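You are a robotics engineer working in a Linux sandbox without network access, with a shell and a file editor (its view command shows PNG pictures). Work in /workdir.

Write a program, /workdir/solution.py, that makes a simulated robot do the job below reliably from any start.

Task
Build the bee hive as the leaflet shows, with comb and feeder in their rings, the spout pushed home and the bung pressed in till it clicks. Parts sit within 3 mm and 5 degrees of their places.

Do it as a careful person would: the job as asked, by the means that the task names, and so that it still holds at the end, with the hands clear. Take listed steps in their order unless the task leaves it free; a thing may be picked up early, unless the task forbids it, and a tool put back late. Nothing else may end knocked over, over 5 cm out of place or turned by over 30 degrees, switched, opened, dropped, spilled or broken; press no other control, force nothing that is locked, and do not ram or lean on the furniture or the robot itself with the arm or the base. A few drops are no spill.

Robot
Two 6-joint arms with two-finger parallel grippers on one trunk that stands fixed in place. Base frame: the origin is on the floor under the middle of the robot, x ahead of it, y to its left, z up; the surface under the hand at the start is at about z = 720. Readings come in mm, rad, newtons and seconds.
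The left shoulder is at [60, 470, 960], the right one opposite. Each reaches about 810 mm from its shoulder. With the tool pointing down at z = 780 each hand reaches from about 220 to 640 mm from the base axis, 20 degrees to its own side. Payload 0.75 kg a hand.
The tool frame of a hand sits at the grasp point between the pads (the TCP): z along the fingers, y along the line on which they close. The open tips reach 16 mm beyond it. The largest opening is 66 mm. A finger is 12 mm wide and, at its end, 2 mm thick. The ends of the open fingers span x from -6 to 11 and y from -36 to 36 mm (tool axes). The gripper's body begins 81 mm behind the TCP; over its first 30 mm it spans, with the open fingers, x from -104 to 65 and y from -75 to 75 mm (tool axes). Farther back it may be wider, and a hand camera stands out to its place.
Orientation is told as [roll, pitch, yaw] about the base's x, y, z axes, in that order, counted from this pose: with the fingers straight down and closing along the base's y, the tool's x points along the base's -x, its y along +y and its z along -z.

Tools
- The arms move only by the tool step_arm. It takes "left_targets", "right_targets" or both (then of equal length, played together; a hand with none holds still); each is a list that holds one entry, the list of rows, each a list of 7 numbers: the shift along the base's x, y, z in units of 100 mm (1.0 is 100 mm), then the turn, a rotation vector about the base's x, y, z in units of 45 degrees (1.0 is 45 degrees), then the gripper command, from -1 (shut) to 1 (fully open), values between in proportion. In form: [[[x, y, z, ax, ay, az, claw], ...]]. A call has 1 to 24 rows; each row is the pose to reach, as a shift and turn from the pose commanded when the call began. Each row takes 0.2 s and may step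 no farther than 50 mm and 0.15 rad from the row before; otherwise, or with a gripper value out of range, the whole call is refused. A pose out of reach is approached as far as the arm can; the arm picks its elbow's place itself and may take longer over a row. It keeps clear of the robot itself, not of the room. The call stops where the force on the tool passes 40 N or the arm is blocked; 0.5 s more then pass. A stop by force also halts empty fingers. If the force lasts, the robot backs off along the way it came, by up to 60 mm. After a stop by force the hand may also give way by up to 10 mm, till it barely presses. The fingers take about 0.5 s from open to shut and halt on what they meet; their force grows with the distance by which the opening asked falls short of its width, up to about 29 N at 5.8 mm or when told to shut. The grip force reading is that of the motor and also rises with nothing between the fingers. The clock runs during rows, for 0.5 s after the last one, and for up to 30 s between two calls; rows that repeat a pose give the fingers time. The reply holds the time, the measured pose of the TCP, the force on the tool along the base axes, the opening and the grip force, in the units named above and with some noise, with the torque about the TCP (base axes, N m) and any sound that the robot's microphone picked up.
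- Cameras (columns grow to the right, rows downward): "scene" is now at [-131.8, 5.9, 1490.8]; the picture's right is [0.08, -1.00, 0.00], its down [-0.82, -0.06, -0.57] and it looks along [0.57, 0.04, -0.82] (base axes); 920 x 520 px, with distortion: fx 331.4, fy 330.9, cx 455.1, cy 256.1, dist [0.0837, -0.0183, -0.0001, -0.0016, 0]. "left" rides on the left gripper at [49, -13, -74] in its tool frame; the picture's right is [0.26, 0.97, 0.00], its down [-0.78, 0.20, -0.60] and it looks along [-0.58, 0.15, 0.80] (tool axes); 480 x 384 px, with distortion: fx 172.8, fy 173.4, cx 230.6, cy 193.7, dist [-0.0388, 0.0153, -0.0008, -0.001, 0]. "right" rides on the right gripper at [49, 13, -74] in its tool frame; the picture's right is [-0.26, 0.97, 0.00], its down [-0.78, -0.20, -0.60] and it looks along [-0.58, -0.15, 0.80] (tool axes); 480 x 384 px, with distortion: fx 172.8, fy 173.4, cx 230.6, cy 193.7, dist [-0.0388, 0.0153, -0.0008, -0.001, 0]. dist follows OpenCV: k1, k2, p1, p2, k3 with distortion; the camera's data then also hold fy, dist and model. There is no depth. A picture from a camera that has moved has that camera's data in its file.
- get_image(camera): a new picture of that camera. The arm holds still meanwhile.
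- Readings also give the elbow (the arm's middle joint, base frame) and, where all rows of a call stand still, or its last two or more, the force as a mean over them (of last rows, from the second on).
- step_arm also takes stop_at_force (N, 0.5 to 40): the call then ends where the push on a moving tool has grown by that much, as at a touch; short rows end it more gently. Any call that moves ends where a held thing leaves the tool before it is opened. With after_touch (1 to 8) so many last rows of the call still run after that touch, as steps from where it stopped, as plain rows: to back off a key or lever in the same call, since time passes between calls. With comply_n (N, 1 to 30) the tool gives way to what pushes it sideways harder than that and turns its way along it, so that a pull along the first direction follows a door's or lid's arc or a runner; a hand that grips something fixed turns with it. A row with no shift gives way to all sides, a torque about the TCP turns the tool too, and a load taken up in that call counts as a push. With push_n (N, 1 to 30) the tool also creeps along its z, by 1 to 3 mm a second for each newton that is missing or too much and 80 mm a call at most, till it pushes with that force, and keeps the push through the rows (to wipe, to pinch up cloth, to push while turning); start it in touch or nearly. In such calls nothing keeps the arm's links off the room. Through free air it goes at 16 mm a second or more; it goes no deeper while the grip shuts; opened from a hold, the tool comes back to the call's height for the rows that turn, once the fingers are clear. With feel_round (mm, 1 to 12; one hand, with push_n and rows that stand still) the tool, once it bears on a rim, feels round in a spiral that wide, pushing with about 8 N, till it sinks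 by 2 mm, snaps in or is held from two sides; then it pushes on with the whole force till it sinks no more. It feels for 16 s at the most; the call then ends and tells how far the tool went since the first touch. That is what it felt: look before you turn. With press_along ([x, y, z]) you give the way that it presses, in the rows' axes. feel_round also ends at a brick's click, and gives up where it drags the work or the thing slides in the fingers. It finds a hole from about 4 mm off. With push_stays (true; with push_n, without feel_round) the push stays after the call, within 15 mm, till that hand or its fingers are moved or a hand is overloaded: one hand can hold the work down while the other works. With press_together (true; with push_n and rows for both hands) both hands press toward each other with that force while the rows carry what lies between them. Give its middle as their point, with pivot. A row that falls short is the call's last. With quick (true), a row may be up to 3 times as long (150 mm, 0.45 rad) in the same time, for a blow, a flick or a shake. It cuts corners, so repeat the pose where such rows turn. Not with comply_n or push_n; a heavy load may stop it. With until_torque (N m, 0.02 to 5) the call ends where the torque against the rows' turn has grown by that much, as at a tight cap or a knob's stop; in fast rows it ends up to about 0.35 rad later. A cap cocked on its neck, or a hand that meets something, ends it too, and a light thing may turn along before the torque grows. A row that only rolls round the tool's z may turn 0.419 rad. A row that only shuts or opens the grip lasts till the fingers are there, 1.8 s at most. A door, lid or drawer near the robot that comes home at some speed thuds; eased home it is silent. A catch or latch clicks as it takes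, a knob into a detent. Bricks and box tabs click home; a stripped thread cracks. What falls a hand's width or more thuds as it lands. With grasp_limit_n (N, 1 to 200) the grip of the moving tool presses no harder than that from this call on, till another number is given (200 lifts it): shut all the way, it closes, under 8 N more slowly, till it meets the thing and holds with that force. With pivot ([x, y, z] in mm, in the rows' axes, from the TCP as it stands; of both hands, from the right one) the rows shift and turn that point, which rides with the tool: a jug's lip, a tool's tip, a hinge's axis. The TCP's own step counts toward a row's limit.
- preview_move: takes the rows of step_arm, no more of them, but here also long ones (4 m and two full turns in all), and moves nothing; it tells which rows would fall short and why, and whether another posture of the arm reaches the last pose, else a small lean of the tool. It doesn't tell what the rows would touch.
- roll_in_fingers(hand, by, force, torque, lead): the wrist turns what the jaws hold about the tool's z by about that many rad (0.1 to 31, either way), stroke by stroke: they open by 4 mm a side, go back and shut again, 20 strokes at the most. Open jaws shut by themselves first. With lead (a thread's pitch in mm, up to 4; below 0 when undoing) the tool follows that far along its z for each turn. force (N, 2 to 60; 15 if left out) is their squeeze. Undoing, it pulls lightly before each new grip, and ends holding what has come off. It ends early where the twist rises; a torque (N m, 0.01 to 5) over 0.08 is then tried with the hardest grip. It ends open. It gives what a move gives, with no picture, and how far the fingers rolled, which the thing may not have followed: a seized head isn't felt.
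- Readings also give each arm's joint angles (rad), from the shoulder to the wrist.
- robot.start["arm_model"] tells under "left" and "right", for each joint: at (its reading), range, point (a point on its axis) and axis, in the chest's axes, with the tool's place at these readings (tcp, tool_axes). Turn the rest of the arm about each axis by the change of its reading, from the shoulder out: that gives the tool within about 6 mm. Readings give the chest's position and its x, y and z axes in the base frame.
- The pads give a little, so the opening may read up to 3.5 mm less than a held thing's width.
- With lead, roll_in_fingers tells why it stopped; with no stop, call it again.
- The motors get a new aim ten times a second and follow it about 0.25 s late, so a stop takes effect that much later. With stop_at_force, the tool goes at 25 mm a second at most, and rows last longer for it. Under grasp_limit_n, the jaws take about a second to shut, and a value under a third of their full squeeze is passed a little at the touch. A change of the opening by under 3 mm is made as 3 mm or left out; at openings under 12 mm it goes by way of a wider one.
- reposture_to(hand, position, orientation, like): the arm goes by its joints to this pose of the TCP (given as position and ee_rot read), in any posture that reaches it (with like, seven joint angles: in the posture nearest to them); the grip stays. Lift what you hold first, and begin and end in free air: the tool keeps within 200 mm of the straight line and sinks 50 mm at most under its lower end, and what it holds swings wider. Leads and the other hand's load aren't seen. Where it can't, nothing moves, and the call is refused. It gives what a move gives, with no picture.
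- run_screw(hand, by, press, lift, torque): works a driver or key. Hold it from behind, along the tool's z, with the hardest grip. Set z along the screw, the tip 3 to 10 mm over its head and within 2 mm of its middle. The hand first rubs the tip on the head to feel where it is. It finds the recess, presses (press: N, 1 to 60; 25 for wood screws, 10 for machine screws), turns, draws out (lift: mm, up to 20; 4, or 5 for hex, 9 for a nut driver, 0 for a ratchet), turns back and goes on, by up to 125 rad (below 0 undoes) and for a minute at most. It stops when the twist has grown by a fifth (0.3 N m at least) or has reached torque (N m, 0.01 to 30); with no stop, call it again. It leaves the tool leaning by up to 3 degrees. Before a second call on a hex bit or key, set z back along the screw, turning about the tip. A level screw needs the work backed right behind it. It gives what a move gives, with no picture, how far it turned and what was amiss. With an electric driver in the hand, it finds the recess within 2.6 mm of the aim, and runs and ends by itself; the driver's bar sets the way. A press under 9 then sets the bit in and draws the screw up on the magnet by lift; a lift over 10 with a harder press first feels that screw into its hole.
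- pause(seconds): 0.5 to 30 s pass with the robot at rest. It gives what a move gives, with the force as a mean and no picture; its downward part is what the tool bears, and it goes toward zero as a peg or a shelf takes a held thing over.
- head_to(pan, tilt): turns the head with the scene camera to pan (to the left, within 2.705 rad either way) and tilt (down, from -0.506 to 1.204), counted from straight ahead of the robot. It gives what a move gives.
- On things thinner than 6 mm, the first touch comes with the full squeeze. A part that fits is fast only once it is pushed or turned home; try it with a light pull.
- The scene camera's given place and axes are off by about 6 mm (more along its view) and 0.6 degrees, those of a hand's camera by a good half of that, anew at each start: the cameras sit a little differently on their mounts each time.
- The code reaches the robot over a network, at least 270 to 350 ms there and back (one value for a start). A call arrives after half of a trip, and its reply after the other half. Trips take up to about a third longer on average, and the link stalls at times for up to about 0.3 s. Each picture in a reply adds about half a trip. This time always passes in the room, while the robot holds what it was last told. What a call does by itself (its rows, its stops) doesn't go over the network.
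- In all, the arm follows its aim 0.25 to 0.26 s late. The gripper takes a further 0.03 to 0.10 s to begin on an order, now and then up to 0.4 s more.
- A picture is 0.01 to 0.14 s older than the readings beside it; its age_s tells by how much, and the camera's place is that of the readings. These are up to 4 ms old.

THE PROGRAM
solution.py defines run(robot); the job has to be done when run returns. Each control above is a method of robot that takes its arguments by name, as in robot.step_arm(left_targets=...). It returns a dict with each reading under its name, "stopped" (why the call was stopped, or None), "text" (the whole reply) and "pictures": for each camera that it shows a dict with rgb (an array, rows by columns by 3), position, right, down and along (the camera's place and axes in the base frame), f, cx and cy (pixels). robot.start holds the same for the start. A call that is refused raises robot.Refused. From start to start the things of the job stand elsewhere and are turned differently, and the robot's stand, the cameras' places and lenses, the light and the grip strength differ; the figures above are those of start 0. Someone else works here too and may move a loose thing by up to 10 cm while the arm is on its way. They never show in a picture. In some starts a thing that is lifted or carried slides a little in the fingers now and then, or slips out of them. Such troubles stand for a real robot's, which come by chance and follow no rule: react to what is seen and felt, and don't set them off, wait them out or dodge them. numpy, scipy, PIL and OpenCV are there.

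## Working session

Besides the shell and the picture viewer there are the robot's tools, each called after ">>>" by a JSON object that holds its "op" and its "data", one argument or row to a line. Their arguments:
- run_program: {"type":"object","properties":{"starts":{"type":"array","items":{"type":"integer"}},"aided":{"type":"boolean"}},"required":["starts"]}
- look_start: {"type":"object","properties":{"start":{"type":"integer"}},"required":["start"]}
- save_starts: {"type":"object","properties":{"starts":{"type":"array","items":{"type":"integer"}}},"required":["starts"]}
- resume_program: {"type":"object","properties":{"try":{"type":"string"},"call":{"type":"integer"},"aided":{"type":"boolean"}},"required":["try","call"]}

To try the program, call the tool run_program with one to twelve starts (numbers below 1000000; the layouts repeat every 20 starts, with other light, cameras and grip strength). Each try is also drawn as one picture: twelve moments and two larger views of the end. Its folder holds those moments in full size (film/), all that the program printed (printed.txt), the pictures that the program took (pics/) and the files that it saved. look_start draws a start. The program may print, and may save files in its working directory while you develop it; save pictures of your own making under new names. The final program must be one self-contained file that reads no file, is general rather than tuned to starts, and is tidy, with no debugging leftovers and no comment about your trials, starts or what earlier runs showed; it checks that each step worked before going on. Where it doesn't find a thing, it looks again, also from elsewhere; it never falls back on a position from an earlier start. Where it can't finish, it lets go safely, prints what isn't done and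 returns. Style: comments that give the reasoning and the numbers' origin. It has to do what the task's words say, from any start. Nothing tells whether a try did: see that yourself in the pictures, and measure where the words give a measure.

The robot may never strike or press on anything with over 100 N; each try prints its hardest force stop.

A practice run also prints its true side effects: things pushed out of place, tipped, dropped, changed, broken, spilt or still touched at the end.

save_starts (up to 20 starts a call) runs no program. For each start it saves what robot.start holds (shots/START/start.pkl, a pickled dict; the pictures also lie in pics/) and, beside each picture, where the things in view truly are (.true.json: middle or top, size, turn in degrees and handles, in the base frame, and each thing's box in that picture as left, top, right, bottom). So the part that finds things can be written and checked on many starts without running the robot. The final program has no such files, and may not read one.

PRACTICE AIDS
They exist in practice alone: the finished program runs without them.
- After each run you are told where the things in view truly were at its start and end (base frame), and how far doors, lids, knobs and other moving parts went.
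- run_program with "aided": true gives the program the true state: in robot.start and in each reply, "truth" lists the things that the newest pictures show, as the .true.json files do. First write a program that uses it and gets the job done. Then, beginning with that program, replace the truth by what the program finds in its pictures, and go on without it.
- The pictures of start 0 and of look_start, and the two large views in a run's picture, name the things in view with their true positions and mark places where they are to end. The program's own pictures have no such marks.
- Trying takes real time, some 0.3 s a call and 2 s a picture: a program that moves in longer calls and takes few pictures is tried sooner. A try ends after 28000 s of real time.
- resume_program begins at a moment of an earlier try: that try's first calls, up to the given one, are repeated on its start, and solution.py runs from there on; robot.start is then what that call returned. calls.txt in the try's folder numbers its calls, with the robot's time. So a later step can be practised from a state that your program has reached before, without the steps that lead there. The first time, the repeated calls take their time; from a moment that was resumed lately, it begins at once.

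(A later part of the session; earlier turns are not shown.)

```bash
cd /workdir; sed -n 480,940p src/g_job.py
```

```text
        turns += [-np.sign(angle) * step for step in (90, 60, 30)] if abs(angle) > 120 else []
        courses = []
        for share, degrees in itertools.product((1, 0.5, 0), turns):
            left = (1 - share) * norm(way) + min(abs(wrap(angle - degrees)), 170) * 0.9
            course = [shift(*share * way * min(1, 1.5 * s)) @ A @ turn(Z, degrees * s) @ inv(middle)
                      for s in np.linspace(0, 1, 13)]
            rooms = [solids.distance(apply(T, skin)).min() for T in course]
            if (share or degrees) and min(rooms) > min(5, rooms[0] - 0.5):
                courses.append((left, course))
        starts = [(side, G) for side, G in itertools.product(SIDES, grasps('floor')[0])
                  if strain(inverse(side, here @ G @ shift(0, 0, -55))) < np.inf]
        for _, course in sorted(courses, key=first):
            options = []
            for side, G in starts:
                path = [inverse(side, T @ G) for T in course[::2]]
                cost = max(map(strain, path))
                if cost < 2 and np.abs(np.diff(path, axis=0)).max() < 0.9:
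                    options.append((cost + 4 * (1 + G[2, 2]), side, G, path))
            for _, side, G, path in sorted(options, key=first)[:40]:
                if self.clearance(side, path, self.obstacles(side, ['floor', *SIDES]), FULL_OPENING) > 10:
                    return side, G, course
        raise Setback('no way to move the floor')

    def lay_floor(self):
        """Drags the floor to the site by its ring, in as many grasps as the turn takes."""
        world, goal = self.world, self.site()
        for _ in range(6):
            self.make_sure_of('floor')
            offset, degrees = miss('floor', world.pose('floor'), goal)
            if norm(offset) < 15 and degrees < 8:
                return
            side, G, course = self.plan_drag(goal)
            # The ring is only 4 mm narrower than the open fingers, and 5 mm high.
            T = self.reach(side, 'floor', G, FULL_OPENING, near=10, tolerance=0.8)
            self.slide(side, shift(0, 0, -1.5) @ T, 4, free=False)
            self.shut(side, 'floor', grasps('floor')[1])
            world.attach('floor', side, spread(1, 1))
            poses = [T @ G for T in course]
            self.drive(side, [q for A, B in zip(poses, poses[1:]) for q in straight(side, A, B, 25)], False, 1)
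            self.grip(side, FULL_OPENING)
            world.attach('floor', None, spread(3, (2, 2, 8)))
            world.stand('floor')
            self.inspected.discard('floor')
            self.lift(side, 40)
            self.inspect('floor', side)
        raise Setback('the floor does not get to its place')

    # -- building

    def watch(self, side, name, goal, tools):
        """Puts this hand's camera where it sees the part go in, clear of the other's poses."""
        world, worker, width = self.world, other_side(side), grasps(name)[1]
        more = [group for T in tools for group in arm_solids(worker, inverse(worker, T), width + 12)]
        more += [(goal @ shift(0, 0, z), SHAPES[name].solids) for z in (0, 45)]
        screen = Solids(more[:3] + world.groups((name, *SIDES)))
        skin, mount = apply(goal @ shift(0, 0, 5), SHAPES[name].skin[::3]), world.local[f'{side} camera']

        def cost(q, _):
            return 2 * screen.hide(skin, (forward(side, q) @ mount)[:3, 3]).mean()

        q = self.viewpoint(side, apply(goal, SHAPES[name].centre),
                           np.array([130, 160, 200, 240]) + SHAPES[name].radius, AROUND,
                           (50, 60, 40) if name == 'feeder' else (30, 40, 20), cost, more)
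        if q is None:
            raise NoWay(f'no view of the place for the {name}')
        self.travel(side, q, FULL_OPENING)
        self.find_hive(side)

    def seat(self, name):
        """Where the part belongs, turned as near to how it is as serves equally well."""
        base, T = SEATS[name]
        return nearest(name, self.world.pose(name), self.world.pose(base) @ T)

    def to_go(self, name):
        return (inv(self.seat(name)) @ self.world.pose(name))[:3, 3]

    def sticks(self, name):
        """Whether a push fit is in its hole, so that a pull would take the hive along."""
        if name not in ('spout', 'bung') or SEATS[name][0] not in self.built:
            return False
        offset, degrees = miss(name, self.world.pose(name), self.seat(name))
        return -4 < offset[2] < {'spout': SPOUT_SHANK + 0.5, 'bung': BUNG_SHANK - 3}[name] \
            and norm(offset[:2]) < 6 and degrees < 15

    def seated(self, name):
        """Whether the estimate has a part in its seat.

        Pegs and rings allow no in-between: a part that is down is in its place, and one
        that misses stands some 5 mm too high. So the limits across can be generous.
        """
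        offset, degrees = miss(name, self.world.pose(name), self.seat(name))
        across, angle = (4.5, 7) if SHAPES[name].round else (7, 4.5)
        return abs(offset[2]) < 2.7 and norm(offset[:2]) < across and degrees < angle

    def tool_at(self, name, depth, rise=0):
        """The tool's pose that holds the part so far before its seat."""
        return shift(0, 0, rise) @ self.seat(name) @ shift(0, 0, depth) @ inv(self.world.local[name])

    def fetch(self, name):
        """Brings a part before its seat, with the other hand watching. Gives the carrying hand."""
        world, base, before = self.world, SEATS[name][0], BEFORE[name]
        goal = self.seat(name) @ shift(0, 0, 4 * (name == 'bung'))      # the fingers don't follow it home
        _, side, G, goal = self.make_handy(name, alike(name, goal), before * goal[:3, 2])
        seat, watcher = inv(world.pose(base)) @ goal, other_side(side)
        self.pick(side, name, G)
        tools = [goal @ shift(0, 0, z) @ G for z in (0, GUIDE[name], before)]

        def carry():
            self.travel(side, inverse(side, world.pose(base) @ seat @ shift(0, 0, before) @ G))

        try:    # the hive is best seen before the part hides it
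            self.watch(watcher, name, goal, tools)
            carry()
        except NoWay:
            self.park(watcher)
            carry()
            self.watch(watcher, name, goal, tools)
        if not self.look_again(side, name) | self.see(side, name):
            raise Setback(f'the {name} is not to be seen in the hand')
        return side

    def touch(self, side, name, lead):
        """Lowers a part 4 mm into its guide. If it stands on top, that presses but lightly.

        Gives by how much it has landed aside. The arm errs alike each time, so
        the next try aims off by the lead.
        """
        self.slide(side, shift(*lead) @ self.tool_at(name, GUIDE[name] + 5), 4)
        self.see(other_side(side), name)
        self.slide(side, shift(*lead) @ self.tool_at(name, GUIDE[name] - 4), 2, free=False)
        return (self.world.pose(name) - self.seat(name))[:3, 3] * (1, 1, 0)

    def rub(self, side, name, reach):
        """Strokes a part round its seat while the arm's spring bears on it, so that it drops in."""
        T, seat = self.world.pose(name), self.seat(name)
        middle = np.r_[(seat - T)[:2, 3], 50 * rotvec(seat[:3, :3] @ T[:3, :3].T)[2]]
        point = self.world.local[name][:3, 3]
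        self.command(side, [stroked(side, self.aim[side], point, middle + stroke) for stroke in spiral(reach)])
        self.world.slip('floor', reach / 2)

    def look_again(self, side, name):
        """Measures a held part anew, as it may have slid; tells whether the watching hand saw it."""
        self.world.slip(name, 1.5)
        self.world.slip('floor', 1.5)
        return self.see(other_side(side), name)

    def draw_back(self, side, name):
        self.lift(side, GUIDE[name] + 15 - self.to_go(name)[2])
        self.see(side, name)
        self.see(other_side(side), name)

    def lower(self, side, name):
        """Puts a part that fits loosely into its ring or onto its pegs."""
        on_top, lead = GUIDE[name] - 2.3, 0 * Z
        for _ in range(5):
            lead = lead - 0.7 * self.touch(side, name, lead)
            for reach in (3.5, 6):
                if self.to_go(name)[2] > on_top:
                    self.rub(side, name, reach)
            if self.to_go(name)[2] < on_top:
                self.slide(side, self.tool_at(name, -1.5), 3, free=False)
                if self.to_go(name)[2] > 1.5:
                    self.slide(side, self.tool_at(name, -3), free=False)
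                    self.rub(side, name, 2.5)
            self.look_again(side, name)
            if self.seated(name):
                return
            self.draw_back(side, name)
        raise Setback(f'the {name} does not go into its place')

    def push_backed(self, side):
        """Pushes the held spout on while the other hand's shut fingertips back the hive from behind."""
        world, helper = self.world, other_side(side)
        view, inward = world.joints(helper), -self.seat('spout')[:3, 2]
        # At the spout's height, or the frame would tip. The fingers taper, so they have to lean well back.
        choices = [grasp((0, HALF + 4, HOLE_Z), azimuth, lean) @ shift(0, 0, -8)
                   for azimuth in range(0, 360, 15) for lean in LEANS if abs(lean) > 25]
        plan = self.plan('blue frame', (choices, 0), sides=[helper])
        if not plan:
            raise NoWay('no hand to back the hive with')
        T = world.pose('blue frame') @ plan.grasp
        self.travel(helper, inverse(helper, shift(*15 * inward) @ T @ shift(0, 0, -15)), 0)
        self.slide(helper, shift(*6 * inward) @ T, 8)
        self.slide(helper, T, 3, free=False)
        poses = {hand: world.pose(hand) for hand in SIDES}
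        # By turns, so that the two pushes never differ by more than friction takes up.
        for hand, force in ((side, 5), (helper, 8), (side, 13), (side, 5), (helper, 0), (side, 0)):
            self.press(hand, poses[hand], force, inward if hand == side else -inward)
        self.slide(helper, shift(*20 * inward) @ world.pose(helper) @ shift(0, 0, -40))
        self.travel(helper, view, FULL_OPENING)

    def start_spout(self, side):
        """Sets the spout's nose into the entrance, where it sticks.

        It has to come within 0.7 mm, finer than the arm can aim. So it is drawn
        down the wall in a zigzag of 0.6 mm pitch, while the arm's spring bears on it.
        The light hive gives way to a push, so a miss feels like a hit. But if the
        nose is in, the hive follows when the hand draws back.
        """
        world, watcher, heights = self.world, other_side(side), np.linspace(3.6, -1.8, 10).repeat(2)

        def move(way):
            self.slide(side, shift(*way * self.seat('spout')[:3, 2]) @ world.pose(side), 2, free=False)

        def measure():
            world.loosen('floor', spread((2, 6, 0), (0, 0, 2)))
            self.find_hive(watcher)

        for _ in range(5):
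            self.slide(side, self.tool_at('spout', SPOUT_SHANK + 4, heights[0]), 4)
            self.see(side, 'spout')
            self.slide(side, self.tool_at('spout', SPOUT_SHANK - 4, heights[0]), 2, free=False)
            across = 2.5 * self.seat('spout')[:3, 1] * (1, 1, 0)
            self.wiggle(side, [self.tool_at('spout', SPOUT_SHANK - 6.5 + 0.7 * height, height) for height in heights],
                        world.pose('spout')[:3, 3], itertools.cycle([across, across, -across, -across]))
            measure()
            with contextlib.suppress(NoWay):
                self.push_backed(side)
            move(7)
            measure()
            if self.sticks('spout'):
                move(-3)
                return measure()
        raise Setback('the spout does not find the entrance')

    def start_bung(self, side):
        """Sets the bung into its hole, with no more force than the pads are sure to pass on.

        Pressed or rubbed on the rim it would tip in the fingers, so a miss is lifted and aimed anew.
        """
        self.clicked, lead = False, 0 * Z
        for _ in range(8):
            aside = self.touch(side, 'bung', lead)
            T, lead = self.world.pose(side), lead - 0.7 * aside
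            for force in (5, 11, 0) if norm(aside) < 2.2 else ():
                if force < 10 or self.to_go('bung')[2] < BUNG_SHANK - 3:
                    self.press(side, T, force)
            self.look_again(side, 'bung')
            if self.clicked or self.sticks('bung'):
                return
            self.draw_back(side, 'bung')
            if miss('bung', self.world.pose('bung'), self.seat('bung'))[1] > 15:
                break
        raise Setback('the bung does not find its hole')

    def push_bung(self):
        """Presses on the bung's head with the shut fingertips, ever harder till it clicks."""
        world = self.world
        top = SEATS['bung'][1][2, 3] + BUNG_H + max(self.to_go('bung')[2], 0)
        choices = [tiptoe((0, 0, top), azimuth, lean) for azimuth in AROUND for lean in LEANS[1:-1]]
        side, G = self.access('lid', (choices, 0), ignore=['bung'])
        T = self.reach(side, 'lid', G, 0, near=8)
        self.slide(side, shift(0, 0, -2) @ T, 4, free=False)
        for force in range(12, 34, 3):
            # The click comes 2 mm before the end. At a reading of 40 N the robot would stop.
            clicked = self.clicked
            self.press(side, T, force, reach=2.5 * (force > 12))
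            if clicked or self.reply[f'{side}_wrist_force'][2] > 34:
                break
        self.press(side, T, 0)
        self.lift(side, 45)
        self.grip(side, FULL_OPENING)
        if not self.clicked:
            raise Setback('the bung has not clicked')
        world.put('bung', 'lid', SEATS['bung'][1], spread((0.5, 0.5, 1.5), 1))
        self.look_over('bung', [side])

    def look_over(self, name, sides):
        self.world.slip('floor', 1)
        if not any([self.see(side, name) for side in sides]):
            raise Setback(f'the {name} is not to be seen in its place')

    def release(self, side, name):
        self.let_go(side, name, SEATS[name][0], BEFORE[name] + 5)
        self.look_over(name, (side, other_side(side)))

    def draw_spout(self):
        """Slides the spout back, since the chocks beside it leave no room for a deep grasp."""
        world = self.world
        if norm((world.pose('spout') - self.chocks)[:3, 3]) > 10:
            return
        # The chocks reach up to its axis. The tips rest on them, and pinch lightly.
        ways = [inv(IN_CHOCKS) @ tiptoe((-8, 0, 12), azimuth, lean) for azimuth in (0, 180) for lean in LEANS], 10
        self.make_room('spout', ways)
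        side, G = self.access('spout', ways)
        T = self.reach(side, 'spout', G, 29, near=14, tolerance=0.9)
        self.slide(side, shift(0, 0, -2) @ T, 4, free=False)
        self.shut(side, 'spout', 22, force=10)
        world.attach('spout', side, spread(0.5, 1))
        axis = world.pose('spout')[:3, 2]
        aim = goal = shift(*17 * axis) @ T
        for _ in range(3):      # the tips' friction on the chocks holds the hand back
            self.slide(side, aim, 4, free=False)
            short = (goal - world.pose(side))[:3, 3] @ axis
            if short < 2.5:
                break
            aim = shift(*short * axis) @ aim
        self.let_go(side, 'spout', None)
        world.loosen('spout', spread(3, 2))
        world.stand('spout')

    def push_spout(self):
        """Pushes the spout home with one finger while the other backs the wall from inside.

        So the light hive bears no net force and stays where it is.
        """
        world = self.world
        home = HALF - INNER + SPOUT_LENGTH - SPOUT_SHANK
        width = home + max(self.to_go('spout')[2], 0)
        choices = [grasp((0, 6 - INNER - FULL_OPENING / 2, HOLE_Z), azimuth, lean)
                   for azimuth in (0, 180) for lean in LEANS]
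        side, G = self.access('blue frame', (choices, width), ignore=['spout'])
        T = self.reach(side, 'blue frame', G, FULL_OPENING, near=28)
        # The inner finger goes down along the wall, for the outer one to clear the spout.
        inward = world.pose('floor')[:3, 1]
        self.slide(side, shift(*-7 * inward) @ T @ shift(0, 0, -28), 3, free=False)
        self.slide(side, shift(*-7 * inward) @ T, 6, free=False)
        for span in (width, home):      # the hand keeps midway between the wall and the spout's end
            self.slide(side, shift(*((FULL_OPENING - span) / 2 - 6) * inward) @ T, 2, free=False)
            self.grip(side, 0)
        left = world.opening[side] - home
        if left < -5:
            raise Setback('the spout is not in the entrance')
        world.put('spout', 'blue frame', SEATS['spout'][1] @ shift(0, 0, max(left, 0)), spread((0.5, 0.5, 1.5), 1))
        self.grip(side, min(home + left + 12, FULL_OPENING))
        self.lift(side, 70)
        world.loosen('floor', spread((3, 3, 0), (0, 0, 2)))
        self.look_over('spout', [side])

    def confirm(self, name):
        """Takes in that a part sits in its seat, if what was seen allows it."""
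        world, (base, seat) = self.world, SEATS[name]
        if not self.seated(name):
            raise Setback(f'the {name} is not seated')
        world.attach(name, base, spread(0, 0))
        seat = nearest(name, world.local[name], seat)

        def measure():
            T, J = world.relative(base, name)
            return twist(inv(T) @ seat), J

        play = 1.2 if name in ('comb', 'feeder') else 0.5
        world.update(measure, spread((play, play, 0.2), (0.2, 0.2, 90 if SHAPES[name].round else 0.5)))
        self.built.append(name)

    def place(self, name):
        self.make_sure_of(name)
        if name == 'spout':
            if not self.sticks(name):
                self.draw_spout()
                side = self.fetch(name)
                self.start_spout(side)
                self.release(side, name)
            self.push_spout()
        elif name == 'bung':
            if not self.sticks(name):
                side = self.fetch(name)
                self.start_bung(side)
                self.release(side, name)
            self.push_bung()
        elif not self.seated(name):
            side = self.fetch(name)
            self.lower(side, name)
            self.release(side, name)
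            if name == 'blue frame':    # only its entrance tells whether it faces the right way
                self.park(other_side(side))
                self.inspect(name, side)
        self.confirm(name)

    # -- the whole

    def drop(self, name):
        """Takes in that a part has left the fingers: it lies on the hive or on the table below."""
        world = self.world
        world.attach(name, None, spread(3, 3))
        self.mistrust(name)
        if SEATS[name][0] in ('floor', *self.built) and norm(self.to_go(name)[:2]) < 15:
            world.local[name] = self.seat(name) @ shift(0, 0, GUIDE[name] / 2)
        else:
            F = world.footprint(name)
            self.lay_out(name, shift(*F[:2, 3], TABLE_Z + BOARD_H / 2) @ turn(Z, heading(F[:3, 0])) @ world.rest(name))

    def put_back(self, side, name):
        """Sets a held part down where it came from, but rather on the table than on the hive."""
        world, source = self.world, self.source[name]
        if 'frame' in name and 4 < world.opening[side] < 12:       # it hangs by a peg
            pad = apply(inv(world.local[name]), PAD[:3, 3])
            peg = np.sign(pad[0]) * PEG_X, 0, 2 * SHAPES[name].half[2] - PEG_H / 2
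            world.put(name, side, world.local[name] @ shift(*pad - peg), spread(3, 8, shift(*peg)))
        self.lift(side, 40)
        with contextlib.suppress(NoWay):
            self.park(other_side(side))
        goals = [source] if source[2, 3] < TABLE_Z + FLOOR_H else []
        for goal in itertools.chain(goals, *itertools.islice(self.free_places(name), 8), [source]):
            with contextlib.suppress(NoWay):
                return self.set_down(side, name, goal)
        raise Setback(f'no place to set the {name} down')

    def free_hands(self):
        """After a setback: puts back what is still held, opens the fingers and draws off."""
        world = self.world
        for side in SIDES:
            name = self.held(side)
            if self.asked[side] > 0:
                continue
            self.take(self.robot.pause(seconds=0.5))
            if name in SEATS and world.opening[side] < 4:
                self.drop(name)
            elif name in SEATS and not self.sticks(name):
                self.put_back(side, name)
                continue
            elif name:
                world.attach(name, None, spread(4, 4))
            self.grip(side, min(world.opening[side] + 14, FULL_OPENING))
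            self.lift(side, 40)
        for name in set(world.parts()) - {*self.built, *BOARDS}:
            if world.parent[name]:
                world.attach(name, None, spread(4, 4))

    def steps(self):
        """The steps in their order, each with what it is to bring about."""
        return [('finding the parts', self.survey), ('making room', self.clear_site),
                ('the floor', self.lay_floor)] + [
            (f'the {name}', functools.partial(self.place, name)) for name in SEATS]

    def begin(self):
        self.take(self.robot.head_to(pan=0.0, tilt=0.8))
        for side in SIDES:
            self.world.track(self.picture(side), side)

    def attempt(self, step):
        """Does a step, after a setback from a fresh look; tells whether it got done."""
        for _ in range(ATTEMPTS):
            try:
                self.free_hands()
                self.overview()
                step()
                return True
            except Exception as setback:    # whatever it was, the hands have to be freed
                print(f'Setback: {setback}')
                self.inspected.clear()
        return False

    def withdraw(self):
        """Leaves with empty hands, as far as the way is clear."""
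        for action in [self.free_hands] * 2 + [functools.partial(self.park, side) for side in SIDES]:
            try:
                action()
            except Exception as setback:
                print(f'Setback: {setback}')


def run(robot):
    job = Job(robot)
    job.begin()
    steps = job.steps()
    while steps and job.attempt(steps[0][1]):
        steps.pop(0)
    job.withdraw()
    print('Not done: ' + ', '.join(map(first, steps)) if steps else 'The hive is built.')
```

```bash
cd /workdir/dev; cat mk.py; cat wrap.py; cat lib.py; cat ed.py; cat n.sh; cat mock.sh
```

```text
"""mk.py [last step] [run first-step] [exp.py]: builds solution.py with the dev wrapper"""
import sys,glob,pickle,base64,zlib
src=''.join(open(f).read() for f in sorted(glob.glob('/workdir/src/[a-z]_*.py')))
exp=open('/workdir/dev/'+sys.argv.pop()).read() if sys.argv[-1].endswith('.py') and len(sys.argv)>1 else ''
last=int(sys.argv[1]) if len(sys.argv)>1 else 99; first=0; state=''; call=0
if len(sys.argv)>2:
    first=int(sys.argv[3]); d=glob.glob(f'/workdir/runs/{sys.argv[2]}*')[0]
    e=[e for e in pickle.load(open(d+'/log.pkl','rb')) if e['kind']=='state' and e['step']==first][0]
    state=base64.b64encode(zlib.compress(e['state'])).decode(); call=e['n']; print('resume',d.split('/')[-1],'call',call)
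open('/workdir/solution.py','w').write(src+exp+f'\nLAST={last}; FIRST={first}; CALL0={call}; STATE={state!r}\n'+open('/workdir/dev/wrap.py').read())


# ======== development wrapper
import sys, pickle, time, traceback, base64, zlib
np.set_printoptions(precision=2, suppress=True, linewidth=200)
LOG = []; NOTE = []; CALLS = [CALL0]
def note(*a):
    NOTE.append('[%d] ' % CALLS[0] + ' '.join(('%.2f' % x) if isinstance(x, float) else str(x) for x in a))
class Tap:
    def __init__(s, r): s.r = r; s.start = r.start; s.Refused = r.Refused
    def __getattr__(s, k):
        f = getattr(s.r, k)
        def g(**kw):
            rep = f(**kw); CALLS[0] += 1
            LOG.append(dict(kind='call', n=CALLS[0], f=k, kw=kw, rep={a: b for a, b in rep.items() if a != 'pictures'}))
            if k == 'get_image': LOG[-1]['pic'] = {a: b for a, b in rep['pictures'][kw['camera']].items() if a != 'rgb'}
            for l in rep['text'].split('\n'):
                if any(w in l.lower() for w in ('sound', 'click', 'thud', 'heard', 'microph')): note('SOUND', l[:200])
            if rep.get('stopped'): note('STOPPED', rep['stopped'])
            return rep
        return g
def _spy(cls, name, after):
    f = getattr(cls, name)
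    def g(self, *a, **k):
        r = f(self, *a, **k); after(self, r, *a, **k); return r
    setattr(cls, name, g)
_last = {}
_spy(Sight, 'fit', lambda s, r, *a: r[3] >= _last.get('met', 0) and _last.update(met=r[3], T=r[0], share=s.edges(r[0])[1], score=s.match(r[0], 0)[0]))
_upd = World.update
def upd(self, measure, R, gate=np.inf):
    r, H = measure(); _last['chi'] = float(r @ np.linalg.solve(H @ self.P @ H.T + R, r)); _last['r'] = r
    return _upd(self, measure, R, gate)
World.update = upd
_trk = World.track
def trk(self, pic, name, *a):
    _last.clear(); LOG.append(dict(kind='track', n=CALLS[0], name=name, cam=pic.camera, world=pickle.dumps(self.__dict__)))
    ok = _trk(self, pic, name, *a); r = _last.get('r', np.zeros(6)); LOG[-1].update(ok=ok, T=_last.get('T'))
    note('  track', pic.camera, name, 'ok' if ok else 'FAIL', 'met %.2f sc %.2f sh %.2f chi %.0f' % (_last['met'], _last['score'], _last['share'], _last.get('chi', -1)), 'r', np.round(r[:3], 1), np.round(r[3:] / DEG, 1))
    return ok
World.track = trk
_spy(World, 'search', lambda s, r, pic, name, *a, **k: note('  search', pic.camera, name, [(round(float(x), 2), F[:3, 3].round().tolist(), round(F[2, 2])) for x, F in r[:2]]))
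_spy(Rig, 'settle', lambda s, r, side, T, *a, **k: note('  settle', side, r, (s.world.pose(side)[:3, 3] - T[:3, 3]).round(1)))
_spy(Rig, 'grip', lambda s, r, side, *a, **k: note('grip', side, a, s.world.opening[side], s.reply[side + '_gripper_force']))
_spy(Rig, 'press', lambda s, r, side, T, f, *a, **k: note('  press', side, f, (s.world.pose(side) - T)[:3, 3].round(1), s.reply.get(side + '_mean force')))
_spy(Job, 'plan', lambda s, r, name, *a, **k: r and 'here' not in k and note('plan', name, r.side, float(r.cost), 'G', r.grasp[:3, 3].round(), 'z', r.grasp[:3, 2], 'goal', r.goal[:3, 3].round()))
_spy(Job, 'plan_drag', lambda s, r, *a: note('drag', r[0], 'z', r[1][:3, 2], 'to', r[2][-1][:3, 3].round(), heading(r[2][0][:3, 0]), heading(r[2][-1][:3, 0])))
_spy(Job, 'to_go', lambda s, r, name: (NOTE[-1].endswith(str(r.round(1))) or note('  to_go', name, r.round(1))))
_miss = miss
def miss(name, T, goal):
    r = _miss(name, T, goal); note('  miss', name, r[0].round(1), float(r[1])); return r
_drv = Rig.drive
def drv(self, side, path, *a, **k):
    e = dict(kind='drive', n=CALLS[0], side=side, q0=self.world.q[side].copy(), aim0=self.aim[side].copy(), trim=self.trim[side].copy(), path=path - self.world.error(side), held=self.held(side), free=(a[0] if a else k.get('free', True)))
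    try: return _drv(self, side, path, *a, **k)
    finally: e.update(q1=self.world.q[side].copy(), aim1=self.aim[side].copy()); LOG.append(e)
Rig.drive = drv
_cmd = Rig.command
def cmd(self, side, commands, *a, **k):
    e = dict(kind='cmd', n=CALLS[0], side=side, q0=self.world.q[side].copy(), aim=self.aim[side].copy(), trim=self.trim[side].copy(), commands=np.array(commands), held=self.held(side))
    try: return _cmd(self, side, commands, *a, **k)
    finally: e['q1'] = self.world.q[side].copy(); LOG.append(e)
Rig.command = cmd
_sb = Setback.__init__
def sb(self, *a): note('SETBACK', *a); Exception.__init__(self, *a)
Setback.__init__ = sb
def _guard(f):
    def g(*a, **k):
        try: return f(*a, **k)
        except Setback: raise
        except Exception: note('CRASH', traceback.format_exc()[-1200:]); raise
    return g
for _n in ('free_hands', 'overview', 'survey', 'clear_site', 'lay_floor', 'place'): setattr(Job, _n, functools.wraps(getattr(Job, _n))(_guard(getattr(Job, _n))))
_steps = Job.steps
def steps(self):
    out = []
    for i, (nm, f) in enumerate(_steps(self)):
        def g(f=f, i=i):
            if i > LAST: raise KeyboardInterrupt
            LOG.append(dict(kind='state', n=CALLS[0], step=i, state=pickle.dumps({k: (v.__dict__ if k == 'world' else v) for k, v in self.__dict__.items() if k not in ('robot', 'reply')})))
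            note('=== step', i, getattr(f, '__name__', None) or f.args, 't=%.0f cpu=%.0f' % (self.reply['t'], time.process_time())); return f()
        if i >= FIRST: out.append((nm, g))
    return out
Job.steps = steps
if STATE:
    def init(self, robot):
        d = pickle.loads(zlib.decompress(base64.b64decode(STATE))); w = World(); w.__dict__ = d.pop('world'); self.__dict__.update(d); self.world = w; self.robot = robot; self.reply = robot.start
    Job.__init__ = init; Job.begin = lambda s: None
    _ov = Job.overview
    Job.overview = lambda s: _ov(s) if CALLS[0] > CALL0 else None
_run = run
def run(robot):
    t0 = time.time()
    try: _run(Tap(robot))
    except KeyboardInterrupt: pass
    except Exception: note(traceback.format_exc()[-1500:] if not isinstance(sys.exc_info()[1], Setback) else 'END ' + str(sys.exc_info()[1]))
    open('notes.txt', 'w').write('\n'.join(NOTE) + '\n'); pickle.dump(LOG, open('log.pkl', 'wb'))
    print('real %.0f s, cpu %.0f s, calls %d' % (time.time() - t0, time.process_time(), CALLS[0]), '|', NOTE[-1][-300:])
import glob,pickle,json,os,sys,time
src=''.join(open(f).read() for f in sorted(glob.glob('/workdir/src/[a-z]_*.py')))
open('/workdir/dev/built.py','w').write(src)
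from built import *
from show import grid as montage
np.set_printoptions(precision=2,suppress=True,linewidth=170)
NAMES={'hive lid':'lid','blue brood frame':'blue frame','green riser frame':'green frame','yellow honey frame':'first yellow frame','hive floor':'floor','brood board':'first board','honey board':'second board','wax comb':'comb','orange feeder':'feeder','entrance spout':'spout','cork bung':'bung'}
def true_poses(things):
    out={}
    for t in things:
        n=NAMES.get(t['name'])
        if n is None: continue
        if n in out: n='second yellow frame'
        T=pose(p=t['centre'])@turn(Z,t['yaw'])
        if n=='spout': T=T@turn(X,90)@turn(Z,90)@shift(0,0,-22)
        else: T=T@shift(0,15 if n=='floor' else 0,-t['size'][2]/2)
        out[n]=T
    return out
def shot(s):
    st=pickle.load(open(f'/workdir/shots/{s}/start.pkl','rb'))
    return st,true_poses(json.load(open(f'/workdir/shots/{s}/pics/000_scene.true.json'))['things'])
def overlay(pic,items,s=2,im=None):
    im=cv2.resize(pic.rgb[:,:,::-1].astype(np.uint8),None,fx=s,fy=s,interpolation=cv2.INTER_CUBIC) if im is None else im
    for sight,T in items:
        for u in pic.pixels(apply(T,sight.edges(T)[0][:,:3])): cv2.circle(im,tuple(int(round(a*8)) for a in (u+.5)*s-.5),6,(0,255,0),-1,cv2.LINE_AA,3)
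    return im
def read_pose(rep,side):
    r,p,y=rep[side+'_ee_rot']; return pose(rot(Z*y)@rot(Y*p)@rot(X*r),rep[side+'_position'])@DOWN
def world_of(st):
    w=World()
    for side in SIDES:
        T=read_pose(st,side); w.read(side,inverse(side,T)); w.opening[side]=st[side+'_opening']
        w.put(side+' camera',side,inv(T)@Picture(side,st['pictures'][side]).told,spread(3,.35))
    return w
class Run:
    def __init__(s,run):
        s.dir=sorted(glob.glob(f'/workdir/runs/{run}*'))[0]; s.log=pickle.load(open(s.dir+'/log.pkl','rb'))
        calls=[e for e in s.log if e['kind']=='call' and 'pic' in e]
        files=[f for f in sorted(glob.glob(s.dir+'/pics/*.png'),key=lambda f:int(os.path.basename(f).split('_')[0])) if not os.path.basename(f).startswith('000_')]
        files=files[len(files)-len(calls):]
        s.pics={e['n']:(e,f) for e,f in zip(calls,files)}
        s.tracks=[e for e in s.log if e['kind']=='track']
    def pic(s,n):
        e,f=s.pics[n]; p=Picture(e['kw']['camera'],dict(e['pic'],rgb=cv2.imread(f)[:,:,::-1])); p.prepare(); return p
    def world(s,e):
        w=World(); w.__dict__=pickle.loads(e['world']); return w
def crop(im,uv,s,size=400):
    c=(uv.min(0)+uv.max(0))/2*s; h=max((uv.max(0)-uv.min(0)).max()*s*.6,70)
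    M=np.array([[size/2/h,0,size/2-c[0]*size/2/h],[0,size/2/h,size/2-c[1]*size/2/h]])
    return cv2.warpAffine(im,M,(size,size),flags=cv2.INTER_AREA)
def job_at(run,step,k=0):
    R=Run(run); e=[e for e in R.log if e['kind']=='state' and e['step']==step][k]
    d=pickle.loads(e['state']); j=Job.__new__(Job); w=World(); w.__dict__=d.pop('world'); j.__dict__.update(d); j.world=w; return j
def sub(f,a,b,n=1):
    p='/workdir/'+(f if '/' in f else 'src/'+f); s=open(p).read(); assert s.count(a)>=1 and (n==0 or s.count(a)==n),(f,s.count(a),a[:60]); open(p,'w').write(s.replace(a,b))
def span(f,a,b,new):
    p='/workdir/'+(f if '/' in f else 'src/'+f); s=open(p).read(); i=s.index(a); j=s.index(b,i) if b else len(s); open(p,'w').write(s[:i]+new+s[j:])
#!/bin/bash
# n.sh RUN [a b] [all]: notes without the successful tracks
f=$(ls -d /workdir/runs/$1*)/notes.txt
if [ "$4" = all ]; then grep -v " scene " $f; else grep -v "track scene" $f | grep -v "track.* ok " | grep -v "settle.*True" | grep -v "FAIL met 0.00"; fi | awk -F'[][]' -v a=${2:-0} -v b=${3:-9999} '$2>=a && $2<=b' | sed 's/ r \[0. 0. 0.\] \[0. 0. 0.\]//' | cut -c1-150
export OMP_NUM_THREADS=1 OPENBLAS_NUM_THREADS=1; python3 mock.py 0 1 2 3 4 5 6 7 8 9 > o1 2>&1 & sleep 1; python3 mock.py 10 11 12 13 14 15 16 17 18 19 > o2 2>&1; wait; cat o1 o2
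```

```bash
cd /workdir/dev; cat mock.py; cat rp.py; cat k19.py; ls
```

```text
from lib import *
import built,traceback
from scipy.spatial.transform import Rotation as Rot
def layout(s):
    st,W=shot(s)
    for c in ('left','right'):
        for n,T in true_poses(json.load(open(f'/workdir/shots/{s}/pics/000_{c}.true.json'))['things']).items():
            if n not in W and 'yellow' not in n: W[n]=T
    for n in W:
        if 'frame' in n or n=='lid': W[n][2,3]=np.clip(W[n][2,3],720,728)
    return st,W
class Fake:
    class Refused(Exception): pass
    def __init__(s,st): s.start=st; s.T={h:read_pose(st,h) for h in SIDES}; s.o={h:66. for h in SIDES}; s.t=0; s.n=0; s.width=10; s.pics=0; s.low=1e9
    def rep(s):
        r=dict(stopped=None,text='',heard='snap',t=s.t); s.n+=1
        for h in SIDES:
            r[h+'_position']=s.T[h][:3,3]; r[h+'_ee_rot']=Rot.from_matrix((s.T[h]@inv(DOWN))[:3,:3]).as_euler('xyz'); r[h+'_opening']=s.o[h]
            q=inverse(h,s.T[h]); r[h+'_joint angles']=np.insert(q,2,0); r[h+'_wrist_force']=r[h+'_mean force']=np.zeros(3); r[h+'_gripper_force']=0
        return r
    def head_to(s,**k): return s.rep()
    def pause(s,**k): return s.rep()
    def step_arm(s,**k):
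        for h in SIDES:
            rows=k.get(h+'_targets')
            if rows:
                A=s.T[h]; last=A; assert len(rows[0])<=24
                for r in rows[0]:
                    T=pose(rot(np.array(r[3:6])*45*DEG)@A[:3,:3],A[:3,3]+100*np.array(r[:3])); x=twist(inv(last)@T); assert norm(x[:3])<50 and norm(x[3:])<.15,x; last=T; s.t+=.2
                    assert -1<=r[6]<=1
                s.T[h]=last; o=(r[6]+1)*33; s.o[h]=s.width if o==0 else o; s.t+=.8
        return s.rep()
class Pic:
    def __init__(s,c): s.camera=c
class Si:
    def match(s,*a): return (1,None)
    def edges(s,*a): return ([0]*30,1)
def go(s,verbose=False):
    st,W=layout(s)
    if len(W)<12: print(s,'incomplete',set(SHAPES)-set(W))
    Rig.slack=lambda r,s,q:(np.zeros(6),np.full(6,1e-9)); bot=Fake(st)
    def pic(self,c): bot.pics+=1; return Pic(c)
    Rig.picture=pic; World.track=lambda *a:True; World.sight=lambda *a:Si(); World.stand=lambda *a:True
    job=Job(bot); job.world.put('scene camera',None,np.eye(4),spread(1,1))
    for n,T in W.items(): job.world.put(n,None,T,spread(1,1))
    job.world.search=lambda *a,**k:[]
    def reach(side,name,G,*a,**k):
        bot.width=46 if name=='blue frame' and job.world.parent[name] else 0 if job.world.parent[name] else grasps(name)[1]; out.append('%s:%s%d'%(name[:3] if 'yel' not in name else 'yel',side[0],np.degrees(np.arccos(min(1,-(job.world.pose(name)@G)[2,2]))).round())); return Job.reach(job,side,name,G,*a,**k)
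    def ss(side):
        job.slide(side,job.tool_at('spout',14))
        try: job.push_backed(side); out.append('back %.2f'%COST[-1])
        except NoWay as e: out.append('NOBACK %s'%e)
    job.start_spout=ss
    Rig.press=lambda *a,**k:None
    job.start_bung=lambda side:job.slide(side,job.tool_at('bung',4))
    job.reach=reach; out=[]; t0=time.time()
    extra(job,bot)
    for i,(_,step) in enumerate(job.steps()):
        nm=getattr(step,'args',[None])[0]
        if nm in SHAPES and nm not in W: job.world.put(nm,*SEATS[nm],spread(1,1)); job.built.append(nm); continue
        for n in SEATS:
            if n not in W: job.inspected.add(n)
        try: job.overview(); step()
        except Exception as e:
            out.append('FAIL %s %s'%(i,e if isinstance(e,Setback) and not verbose else traceback.format_exc()[-900:])); break
        if i==0: job.world.P*=1e-3
        if i>=int(os.environ.get('LAST',99)): break
    print(s,'cpu %.0f sim %.0f calls %d pics %d'%(time.time()-t0,bot.t,bot.n,bot.pics),' '.join(out),flush=True)
COST=[]
_plan=Job.plan
def plan(*a,**k):
    r=_plan(*a,**k); COST.append(r.cost if r else -1); return r
Job.plan=plan
def extra(job,bot): pass
if __name__=='__main__':
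    for s in map(int,sys.argv[1:]): go(s,len(sys.argv)==2)
"""rp.py run n[:name] ... : replays tracks; red = prior, green = result"""
from lib import *
R=Run(sys.argv[1]); full='-f' in sys.argv; tiles=[]
for a in [a for a in sys.argv[2:] if a!='-f']:
    n,_,nm=a.partition(':'); p=R.pic(int(n))
    for e in R.tracks:
        if e['n']==int(n) and nm in e['name']:
            w=R.world(e); name=e['name']; cam=p.camera+' camera'; T0=w.relative(cam,name)[0]; ok=w.track(p,name); T=w.relative(cam,name)[0]; si=w.sight(p,name)
            if not ok and e['T'] is not None: T=e['T']
            pts=p.pixels(apply(T,SHAPES[name].skin)); pts=pts[p.within(pts)]
            if len(pts)==0: continue
            c=(pts.min(0)+pts.max(0))/2; h=max((pts.max(0)-pts.min(0)).max()*.6,25); size=480
            if full: c=p.size/2; h=p.size[0]/2; size=720
            k=size/2/h; M=np.array([[k,0,size/2-c[0]*k],[0,k,size/2-c[1]*k]])
            im=cv2.warpAffine(p.rgb[:,:,::-1].astype(np.uint8),M,(size,size),flags=cv2.INTER_CUBIC)
            for TT,col in ((T0,(0,0,255)),(T,(0,255,0))):
                for u in p.pixels(apply(TT,si.edges(TT)[0][:,:3])): cv2.circle(im,tuple(int(round(x*8)) for x in M@np.r_[u,1]),9,col,-1,cv2.LINE_AA,3)
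            cv2.putText(im,f'{n} {p.camera} {name} {ok}',(4,16),0,.5,(255,255,255),1); tiles.append(im)
k=2 if full else 3
while len(tiles)%k and len(tiles)>k: tiles.append(tiles[0]*0)
cv2.imwrite('/workdir/dev/v.png',np.vstack([np.hstack(tiles[i:i+k]) for i in range(0,len(tiles),k)]))
"""k19.py name [runs]: replays the pictures of a held part through the current filter; error of part minus base against the truth"""
from lib import *
name=sys.argv[1]; inv_={v:k for k,v in NAMES.items()}; base=SEATS[name][0]; base='first yellow frame' if 'yellow' in base else base
runs=sys.argv[2:] or [os.path.basename(d) for d in sorted(glob.glob('/workdir/runs/02[56]_*'))]; errs=[]; oks=collections.Counter()
for run in runs:
    R=Run(run); held=[e for e in R.tracks if e['name'] not in SIDES and R.world(e).parent.get(name) in SIDES and R.world(e).parent.get(SEATS[name][0],0) not in (*SIDES,0)] 
    held=[e for e in held if e['name']!=name or R.world(e).pose(name)[2,3]>0]
    st=[e for e in R.log if e['kind']=='state' and e['step']==3+list(SEATS).index(name)]
    held=[e for e in held if st and e['n']>st[0]['n'] and e['name'] not in SEATS.keys()-set(SEATS)|{name}]
    if not held: continue
    j=job_at(run,3+list(SEATS).index(name)); j.world=R.world(held[0]); side=j.world.parent[name]; out=''; first_=True; old={e['n']:e for e in R.tracks}; bad=''
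    class Rb:
        def get_image(s,camera): e,f=R.pics[s.n]; return {'pictures':{camera:dict(e['pic'],rgb=cv2.imread(f)[:,:,::-1])}}
    j.robot=Rb()
    for e in R.log:
        if e['kind']!='call' or e['n']<held[0]['n']: continue
        if e['f']!='get_image':
            o=j.world.opening[side]; j.take(e['rep'])
            if abs(j.world.opening[side]-o)>3: break
            continue
        cam=e['kw']['camera']; j.robot.n=e['n']; z=j.to_go(name)
        if norm(z)>BEFORE[name]+25: j.see_hive(j.picture(cam),(1,5)); continue
        ok=j.look_again(side,name) if cam!=side and (first_ or z[2]<GUIDE[name]+1.5) else j.see(cam,name); first_=False; oks[cam==side,ok]+=1
        tr=e['rep'].get('truth') or []; a=[t for t in tr if t['name']==inv_[name]]; b=[t for t in tr if t['name']=='hive floor']
        if a and b:
            w=j.world; true=np.array(a[0]['centre'])-b[0]['centre']; est=apply(w.pose(name),SHAPES[name].centre*(0,0,1) if name!='comb' else 15*Z)-apply(w.pose('floor'),np.array([0,-15,18.5]))
            if name=='bung':
                b=[t for t in tr if t['name']=='hive lid']
                if not b: continue
                true=np.array(a[0]['centre'])-b[0]['centre']; est=apply(w.pose(name),14*Z)-apply(w.pose('lid'),15.75*Z)
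            d=est-true; errs.append(d); out+=' %s%s(%.1f,%.1f,%.1f)'%('O' if cam==side else 'W','' if ok else '!',*d)
    print(run[1:3]+run[9:],out[:230],flush=True)
errs=np.array(errs); print('rms',np.sqrt((errs**2).mean(0)),'mean',errs.mean(0),dict(oks))
bot.py
built.py
c1.py
c2.py
c2.sh
cal007.pkl
comb.pkl
d1.py
d10.py
d2.py
d3.py
d4.py
d5.py
d6.py
d7.py
d8.py
d9.py
e1.py
e1_005_start3.pkl
e1_005_start7.pkl
e2.py
e3.py
ed.py
f1.py
f2.py
f3.py
f4.py
feat.pkl
fits_0.pkl
fits_1.pkl
fs.py
g1.pkl
g1.py
g2.pkl
g2.py
g3.py
g4.py
g5.py
g6.py
g7.py
h1.py
h2.py
h3.py
h4.py
i1
i2
k1.py
k10.py
k11.py
k12.py
k13.py
k14.py
k15.py
k16.py
k17.py
k18.py
k19.py
k2.py
k20.py
k21.py
k22.py
k22_0.txt
k23.py
k24.py
k25.py
k26.py
k27.py
k3.py
k4.py
k5.py
k6.py
k7.py
k8.py
k9.py
kin.py
lag.pkl
lib.py
m0.png
m1.py
m12.png
m16.png
m2.py
m3.py
m4.png
m4.py
m8.png
mk.py
mock.py
mock.sh
mont.py
n.sh
o1
o2
p2.py
p3.py
p4.py
p5.py
p6.py
plot.py
probe_lib.py
rp.py
s1.py
s2.py
s3.py
show.py
t.py
t2.py
v.png
v2.png
vis0.py
wrap.py
x1.py
x2.py
x3.py
```

```bash
cd /workdir/dev; cat k22.py | head -50; cat k25.py k26.py k27.py | head -90
```

```text
"""collects true and chance fits of round parts -> fits_K.pkl"""
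from lib import *
K=int(sys.argv[1]); rng=np.random.default_rng(K); out=[]; ROUND=('bung','spout','feeder','comb')
runs=[os.path.basename(d) for d in sorted(glob.glob('/workdir/runs/026_*')+glob.glob('/workdir/runs/025_start[23][24578]')) if '34' not in d][K::2]
for run in runs:
    R=Run(run); calls={e['n']:e for e in R.log if e['kind']=='call'}; seen=set()
    def truth(n,name):
        t=[t for t in calls[n]['rep'].get('truth',[]) if NAMES.get(t['name'])==name]; return np.array(t[0]['centre']) if t else None
    es=[e for e in R.tracks if e['cam']!='scene' and e['name'] in ROUND and e['n']>20]
    for e in es:
        if (e['n'],e['name']) in seen or rng.random()<.4: continue
        seen.add((e['n'],e['name'])); w=R.world(e); name=e['name']; t=truth(e['n'],name)
        if t is None or norm(apply(w.pose(name),SHAPES[name].centre)-t)>9: continue
        p=R.pic(e['n']); T=w.relative(p.camera+' camera',name)[0]; si=w.sight(p,name); d=spread(1.5,2,shift(*SHAPES[name].centre))
        U,_,_,met=max((si.fit(U,d) for U in [T]+si.hunt(T,d,5)),key=lambda f:f[3])
        if len(si.edges(U)[0])>=15: out.append((run,e['n'],name,U,e['world'],'own' if w.parent[name]==p.camera else 'held' if w.parent[name] in SIDES else 'built' if w.parent[name] else 'table'))
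    for e in rng.choice([e for e in R.tracks if e['cam']!='scene' and e['n']>45],4,replace=False):
        p=R.pic(e['n'])
        for name in ROUND:
            w=R.world(e); t=truth(e['n'],name); 
            if name not in w.local: continue
            cam=w.pose(p.camera+' camera'); aim=cam[:3,3]+150*cam[:3,2]
            for sc,T in w.search(p,name,[(aim,160)],True)[:4]:
                if sc<.18 or (t is not None and norm(apply(T,SHAPES[name].centre)-t)<45): continue
                T=inv(cam)@T; si=w.sight(p,name); d=spread((8,8,4),4,shift(*SHAPES[name].centre))
                U,_,_,met=max((si.fit(U,4*d) for U in [T]+si.hunt(T,d,25)),key=lambda f:f[3]*min(1,3*si.edges(f[0])[1]))
                if len(si.edges(U)[0])>=15: out.append((run,e['n'],name,U,e['world'],'chance'))
    print(run,collections.Counter(o[-1] for o in out),flush=True); pickle.dump(out,open(f'fits_{K}.pkl','wb'))
from k24 import *
g=feats[sys.argv[1]]; tiles=[]; runs={}
def pick(fs):
    out=[]
    for f in fs:
        if not any(o['run']==f['run'] and o['n']==f['n'] and o['name']==f['name'] and norm(o['centre']-f['centre'])<8 for o in out): out.append(f)
    return out
sel=[]
for name,k in (('bung',16),('spout',4),('feeder',4),('comb',8)): sel+=pick(sorted([f for f in F if f['name']==name and f['kind']=='chance'],key=g,reverse=True))[:k]
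sel+=sorted([f for f in F if f['kind']=='table'],key=g)[:8]
for f in sel:
    R=runs.setdefault(f['run'],None) or Run(f['run']); runs[f['run']]=R; im=cv2.imread(R.pics[f['n']][1]); c=f['centre']; h=1.8*norm(f['uv']-c).max(); size=200; k=size/2/h
    M=np.array([[k,0,size/2-c[0]*k],[0,k,size/2-c[1]*k]]); im=cv2.warpAffine(im,M,(size,size),flags=cv2.INTER_CUBIC)
    for u in f['uv']: cv2.circle(im,tuple(int(round(x*8)) for x in M@np.r_[u,1]),5,(0,255,0),-1,cv2.LINE_AA,3)
    cv2.putText(im,'%s %s %.2f sh%.1f'%(f['name'],f['kind'][:2],g(f),f['share']),(2,12),0,.42,(255,255,255),1); tiles.append(im)
cv2.imwrite('v.png',np.vstack([np.hstack(tiles[i:i+8]) for i in range(0,len(tiles),8)]))
from k24 import *
def s8(f,val,how,hid,n=8,w=None):
    w=np.ones(len(val)) if w is None else w
    d=f['uv']-f['centre']; k=np.arctan2(d[:,1],d[:,0])/2/np.pi*n//1%n
    return how(np.array([val[k==i]@w[k==i]/w[k==i].sum() if (k==i).sum()>1 else hid for i in range(n)]))
g0=lambda v:np.prod(v)**(1/len(v)); hm=lambda v:1/np.mean(1/(v+.01)); c=lambda f:.1+f['colour']; sh=lambda f:min(1,2*f['share']); sh2=lambda f:f['share']
fe={'now':feats['score'],'gm':lambda f:s8(f,f['ev'],g0,.15)*c(f)*sh(f),'low':lambda f:s8(f,f['ev'],low,.15)*c(f)*sh(f),'hm':lambda f:s8(f,f['ev'],hm,.15)*c(f)*sh(f),
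'hm12':lambda f:s8(f,f['ev'],hm,.15,12)*c(f)*sh(f),'hmw':lambda f:s8(f,f['ev'],hm,.15,8,dens(f))*c(f)*sh(f),'hm sh':lambda f:s8(f,f['ev'],hm,.15)*c(f)*sh2(f),
'gm sh m':lambda f:np.sqrt(s8(f,f['ev'],g0,.15)*c(f)*s8(f,f['m'],g0,.15))*sh2(f),'hm sh m':lambda f:np.sqrt(s8(f,f['ev'],hm,.15)*c(f)*s8(f,f['m'],hm,.15))*sh2(f),'hm*met':lambda f:np.sqrt(s8(f,f['ev'],hm,.15)*c(f)*f['m'].mean())*sh2(f)}
for k,g in fe.items():
    s=''
    for names in (['bung'],['spout'],['feeder'],['comb']):
        ch=[g(f) for f in F if f['name'] in names and f['kind']=='chance']; t=[g(f) for f in F if f['name'] in names and f['kind']=='table']
        s+=' | ch %s tab %s'%(np.percentile(ch,[80,95,100]).round(2),np.percentile(t,[10,50]).round(2))
    print('%-8s'%k,s.replace('0.','.').replace('[','').replace(']',''))
"""tunes the comb's profile"""
from lib import *
fits=[f for k in (0,1) for f in pickle.load(open(f'fits_{k}.pkl','rb')) if f[2]=='comb' and f[-1]!='chance']; data=[]; runs={}
for run,n,name,T,wd,kind in fits:
    if run=='026_start35' and n>110: continue
    R=runs[run]=runs.get(run) or Run(run); p=R.pic(n); p.maps=None; w=World(); w.__dict__=pickle.loads(wd); data.append((w.sight(p,name),T,kind))
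R=Run('026_start35')
for n in (123,125,127):
    p=R.pic(n); w=R.world([e for e in R.tracks if e['n']==n][0]); w.forget('comb'); f=w.search(p,'comb',[(np.array([473,411.,742]),60)],True); print([(round(float(s),2),T[:3,3].round().tolist(),T[2,2].round(1)) for s,T in f[:4]])
    si=w.sight(p,'comb'); T=inv(w.pose(p.camera+' camera'))@f[0][1]; d=spread(4,6,shift(0,0,16)); T,_,_,met=max((si.fit(U,d) for U in [T]+si.hunt(T,d,8)),key=lambda f:f[3]); print(met,si.match(T,0)[0]); data.append((si,T,'lying'))
def shape(x): return round_shape('wax',[(x[i],8*i+x[4],x[i],8*i+8-x[5]) for i in range(4)])
def ev(sh):
    out=collections.defaultdict(list)
    for si,T,k in data:
        si.shape=sh; U,_,_,met=si.fit(T,spread(3,3,shift(*sh.centre)),(2,1.5,1.2)); out[k].append(met)
    return {k:round(float(np.mean(v)),3) for k,v in out.items()}
print('old',ev(round_shape('wax',[(25, 5, 25, 6), (24, 10, 24, 14), (22, 18, 22, 22), (18, 26, 18, 30)])))
x=np.array([25,24,22,18,2,2.]); f=lambda x:sum(ev(shape(x)).values()); best=f(x); print(ev(shape(x)))
for step in (.6,.4,.25):
    for i in range(1,6):
        for s in (1,-1):
            while True:
                y=x.copy(); y[i]+=s*step; v=f(y)
                if v<=best: break
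                x,best=y,v
    print(x,ev(shape(x)),flush=True)
```

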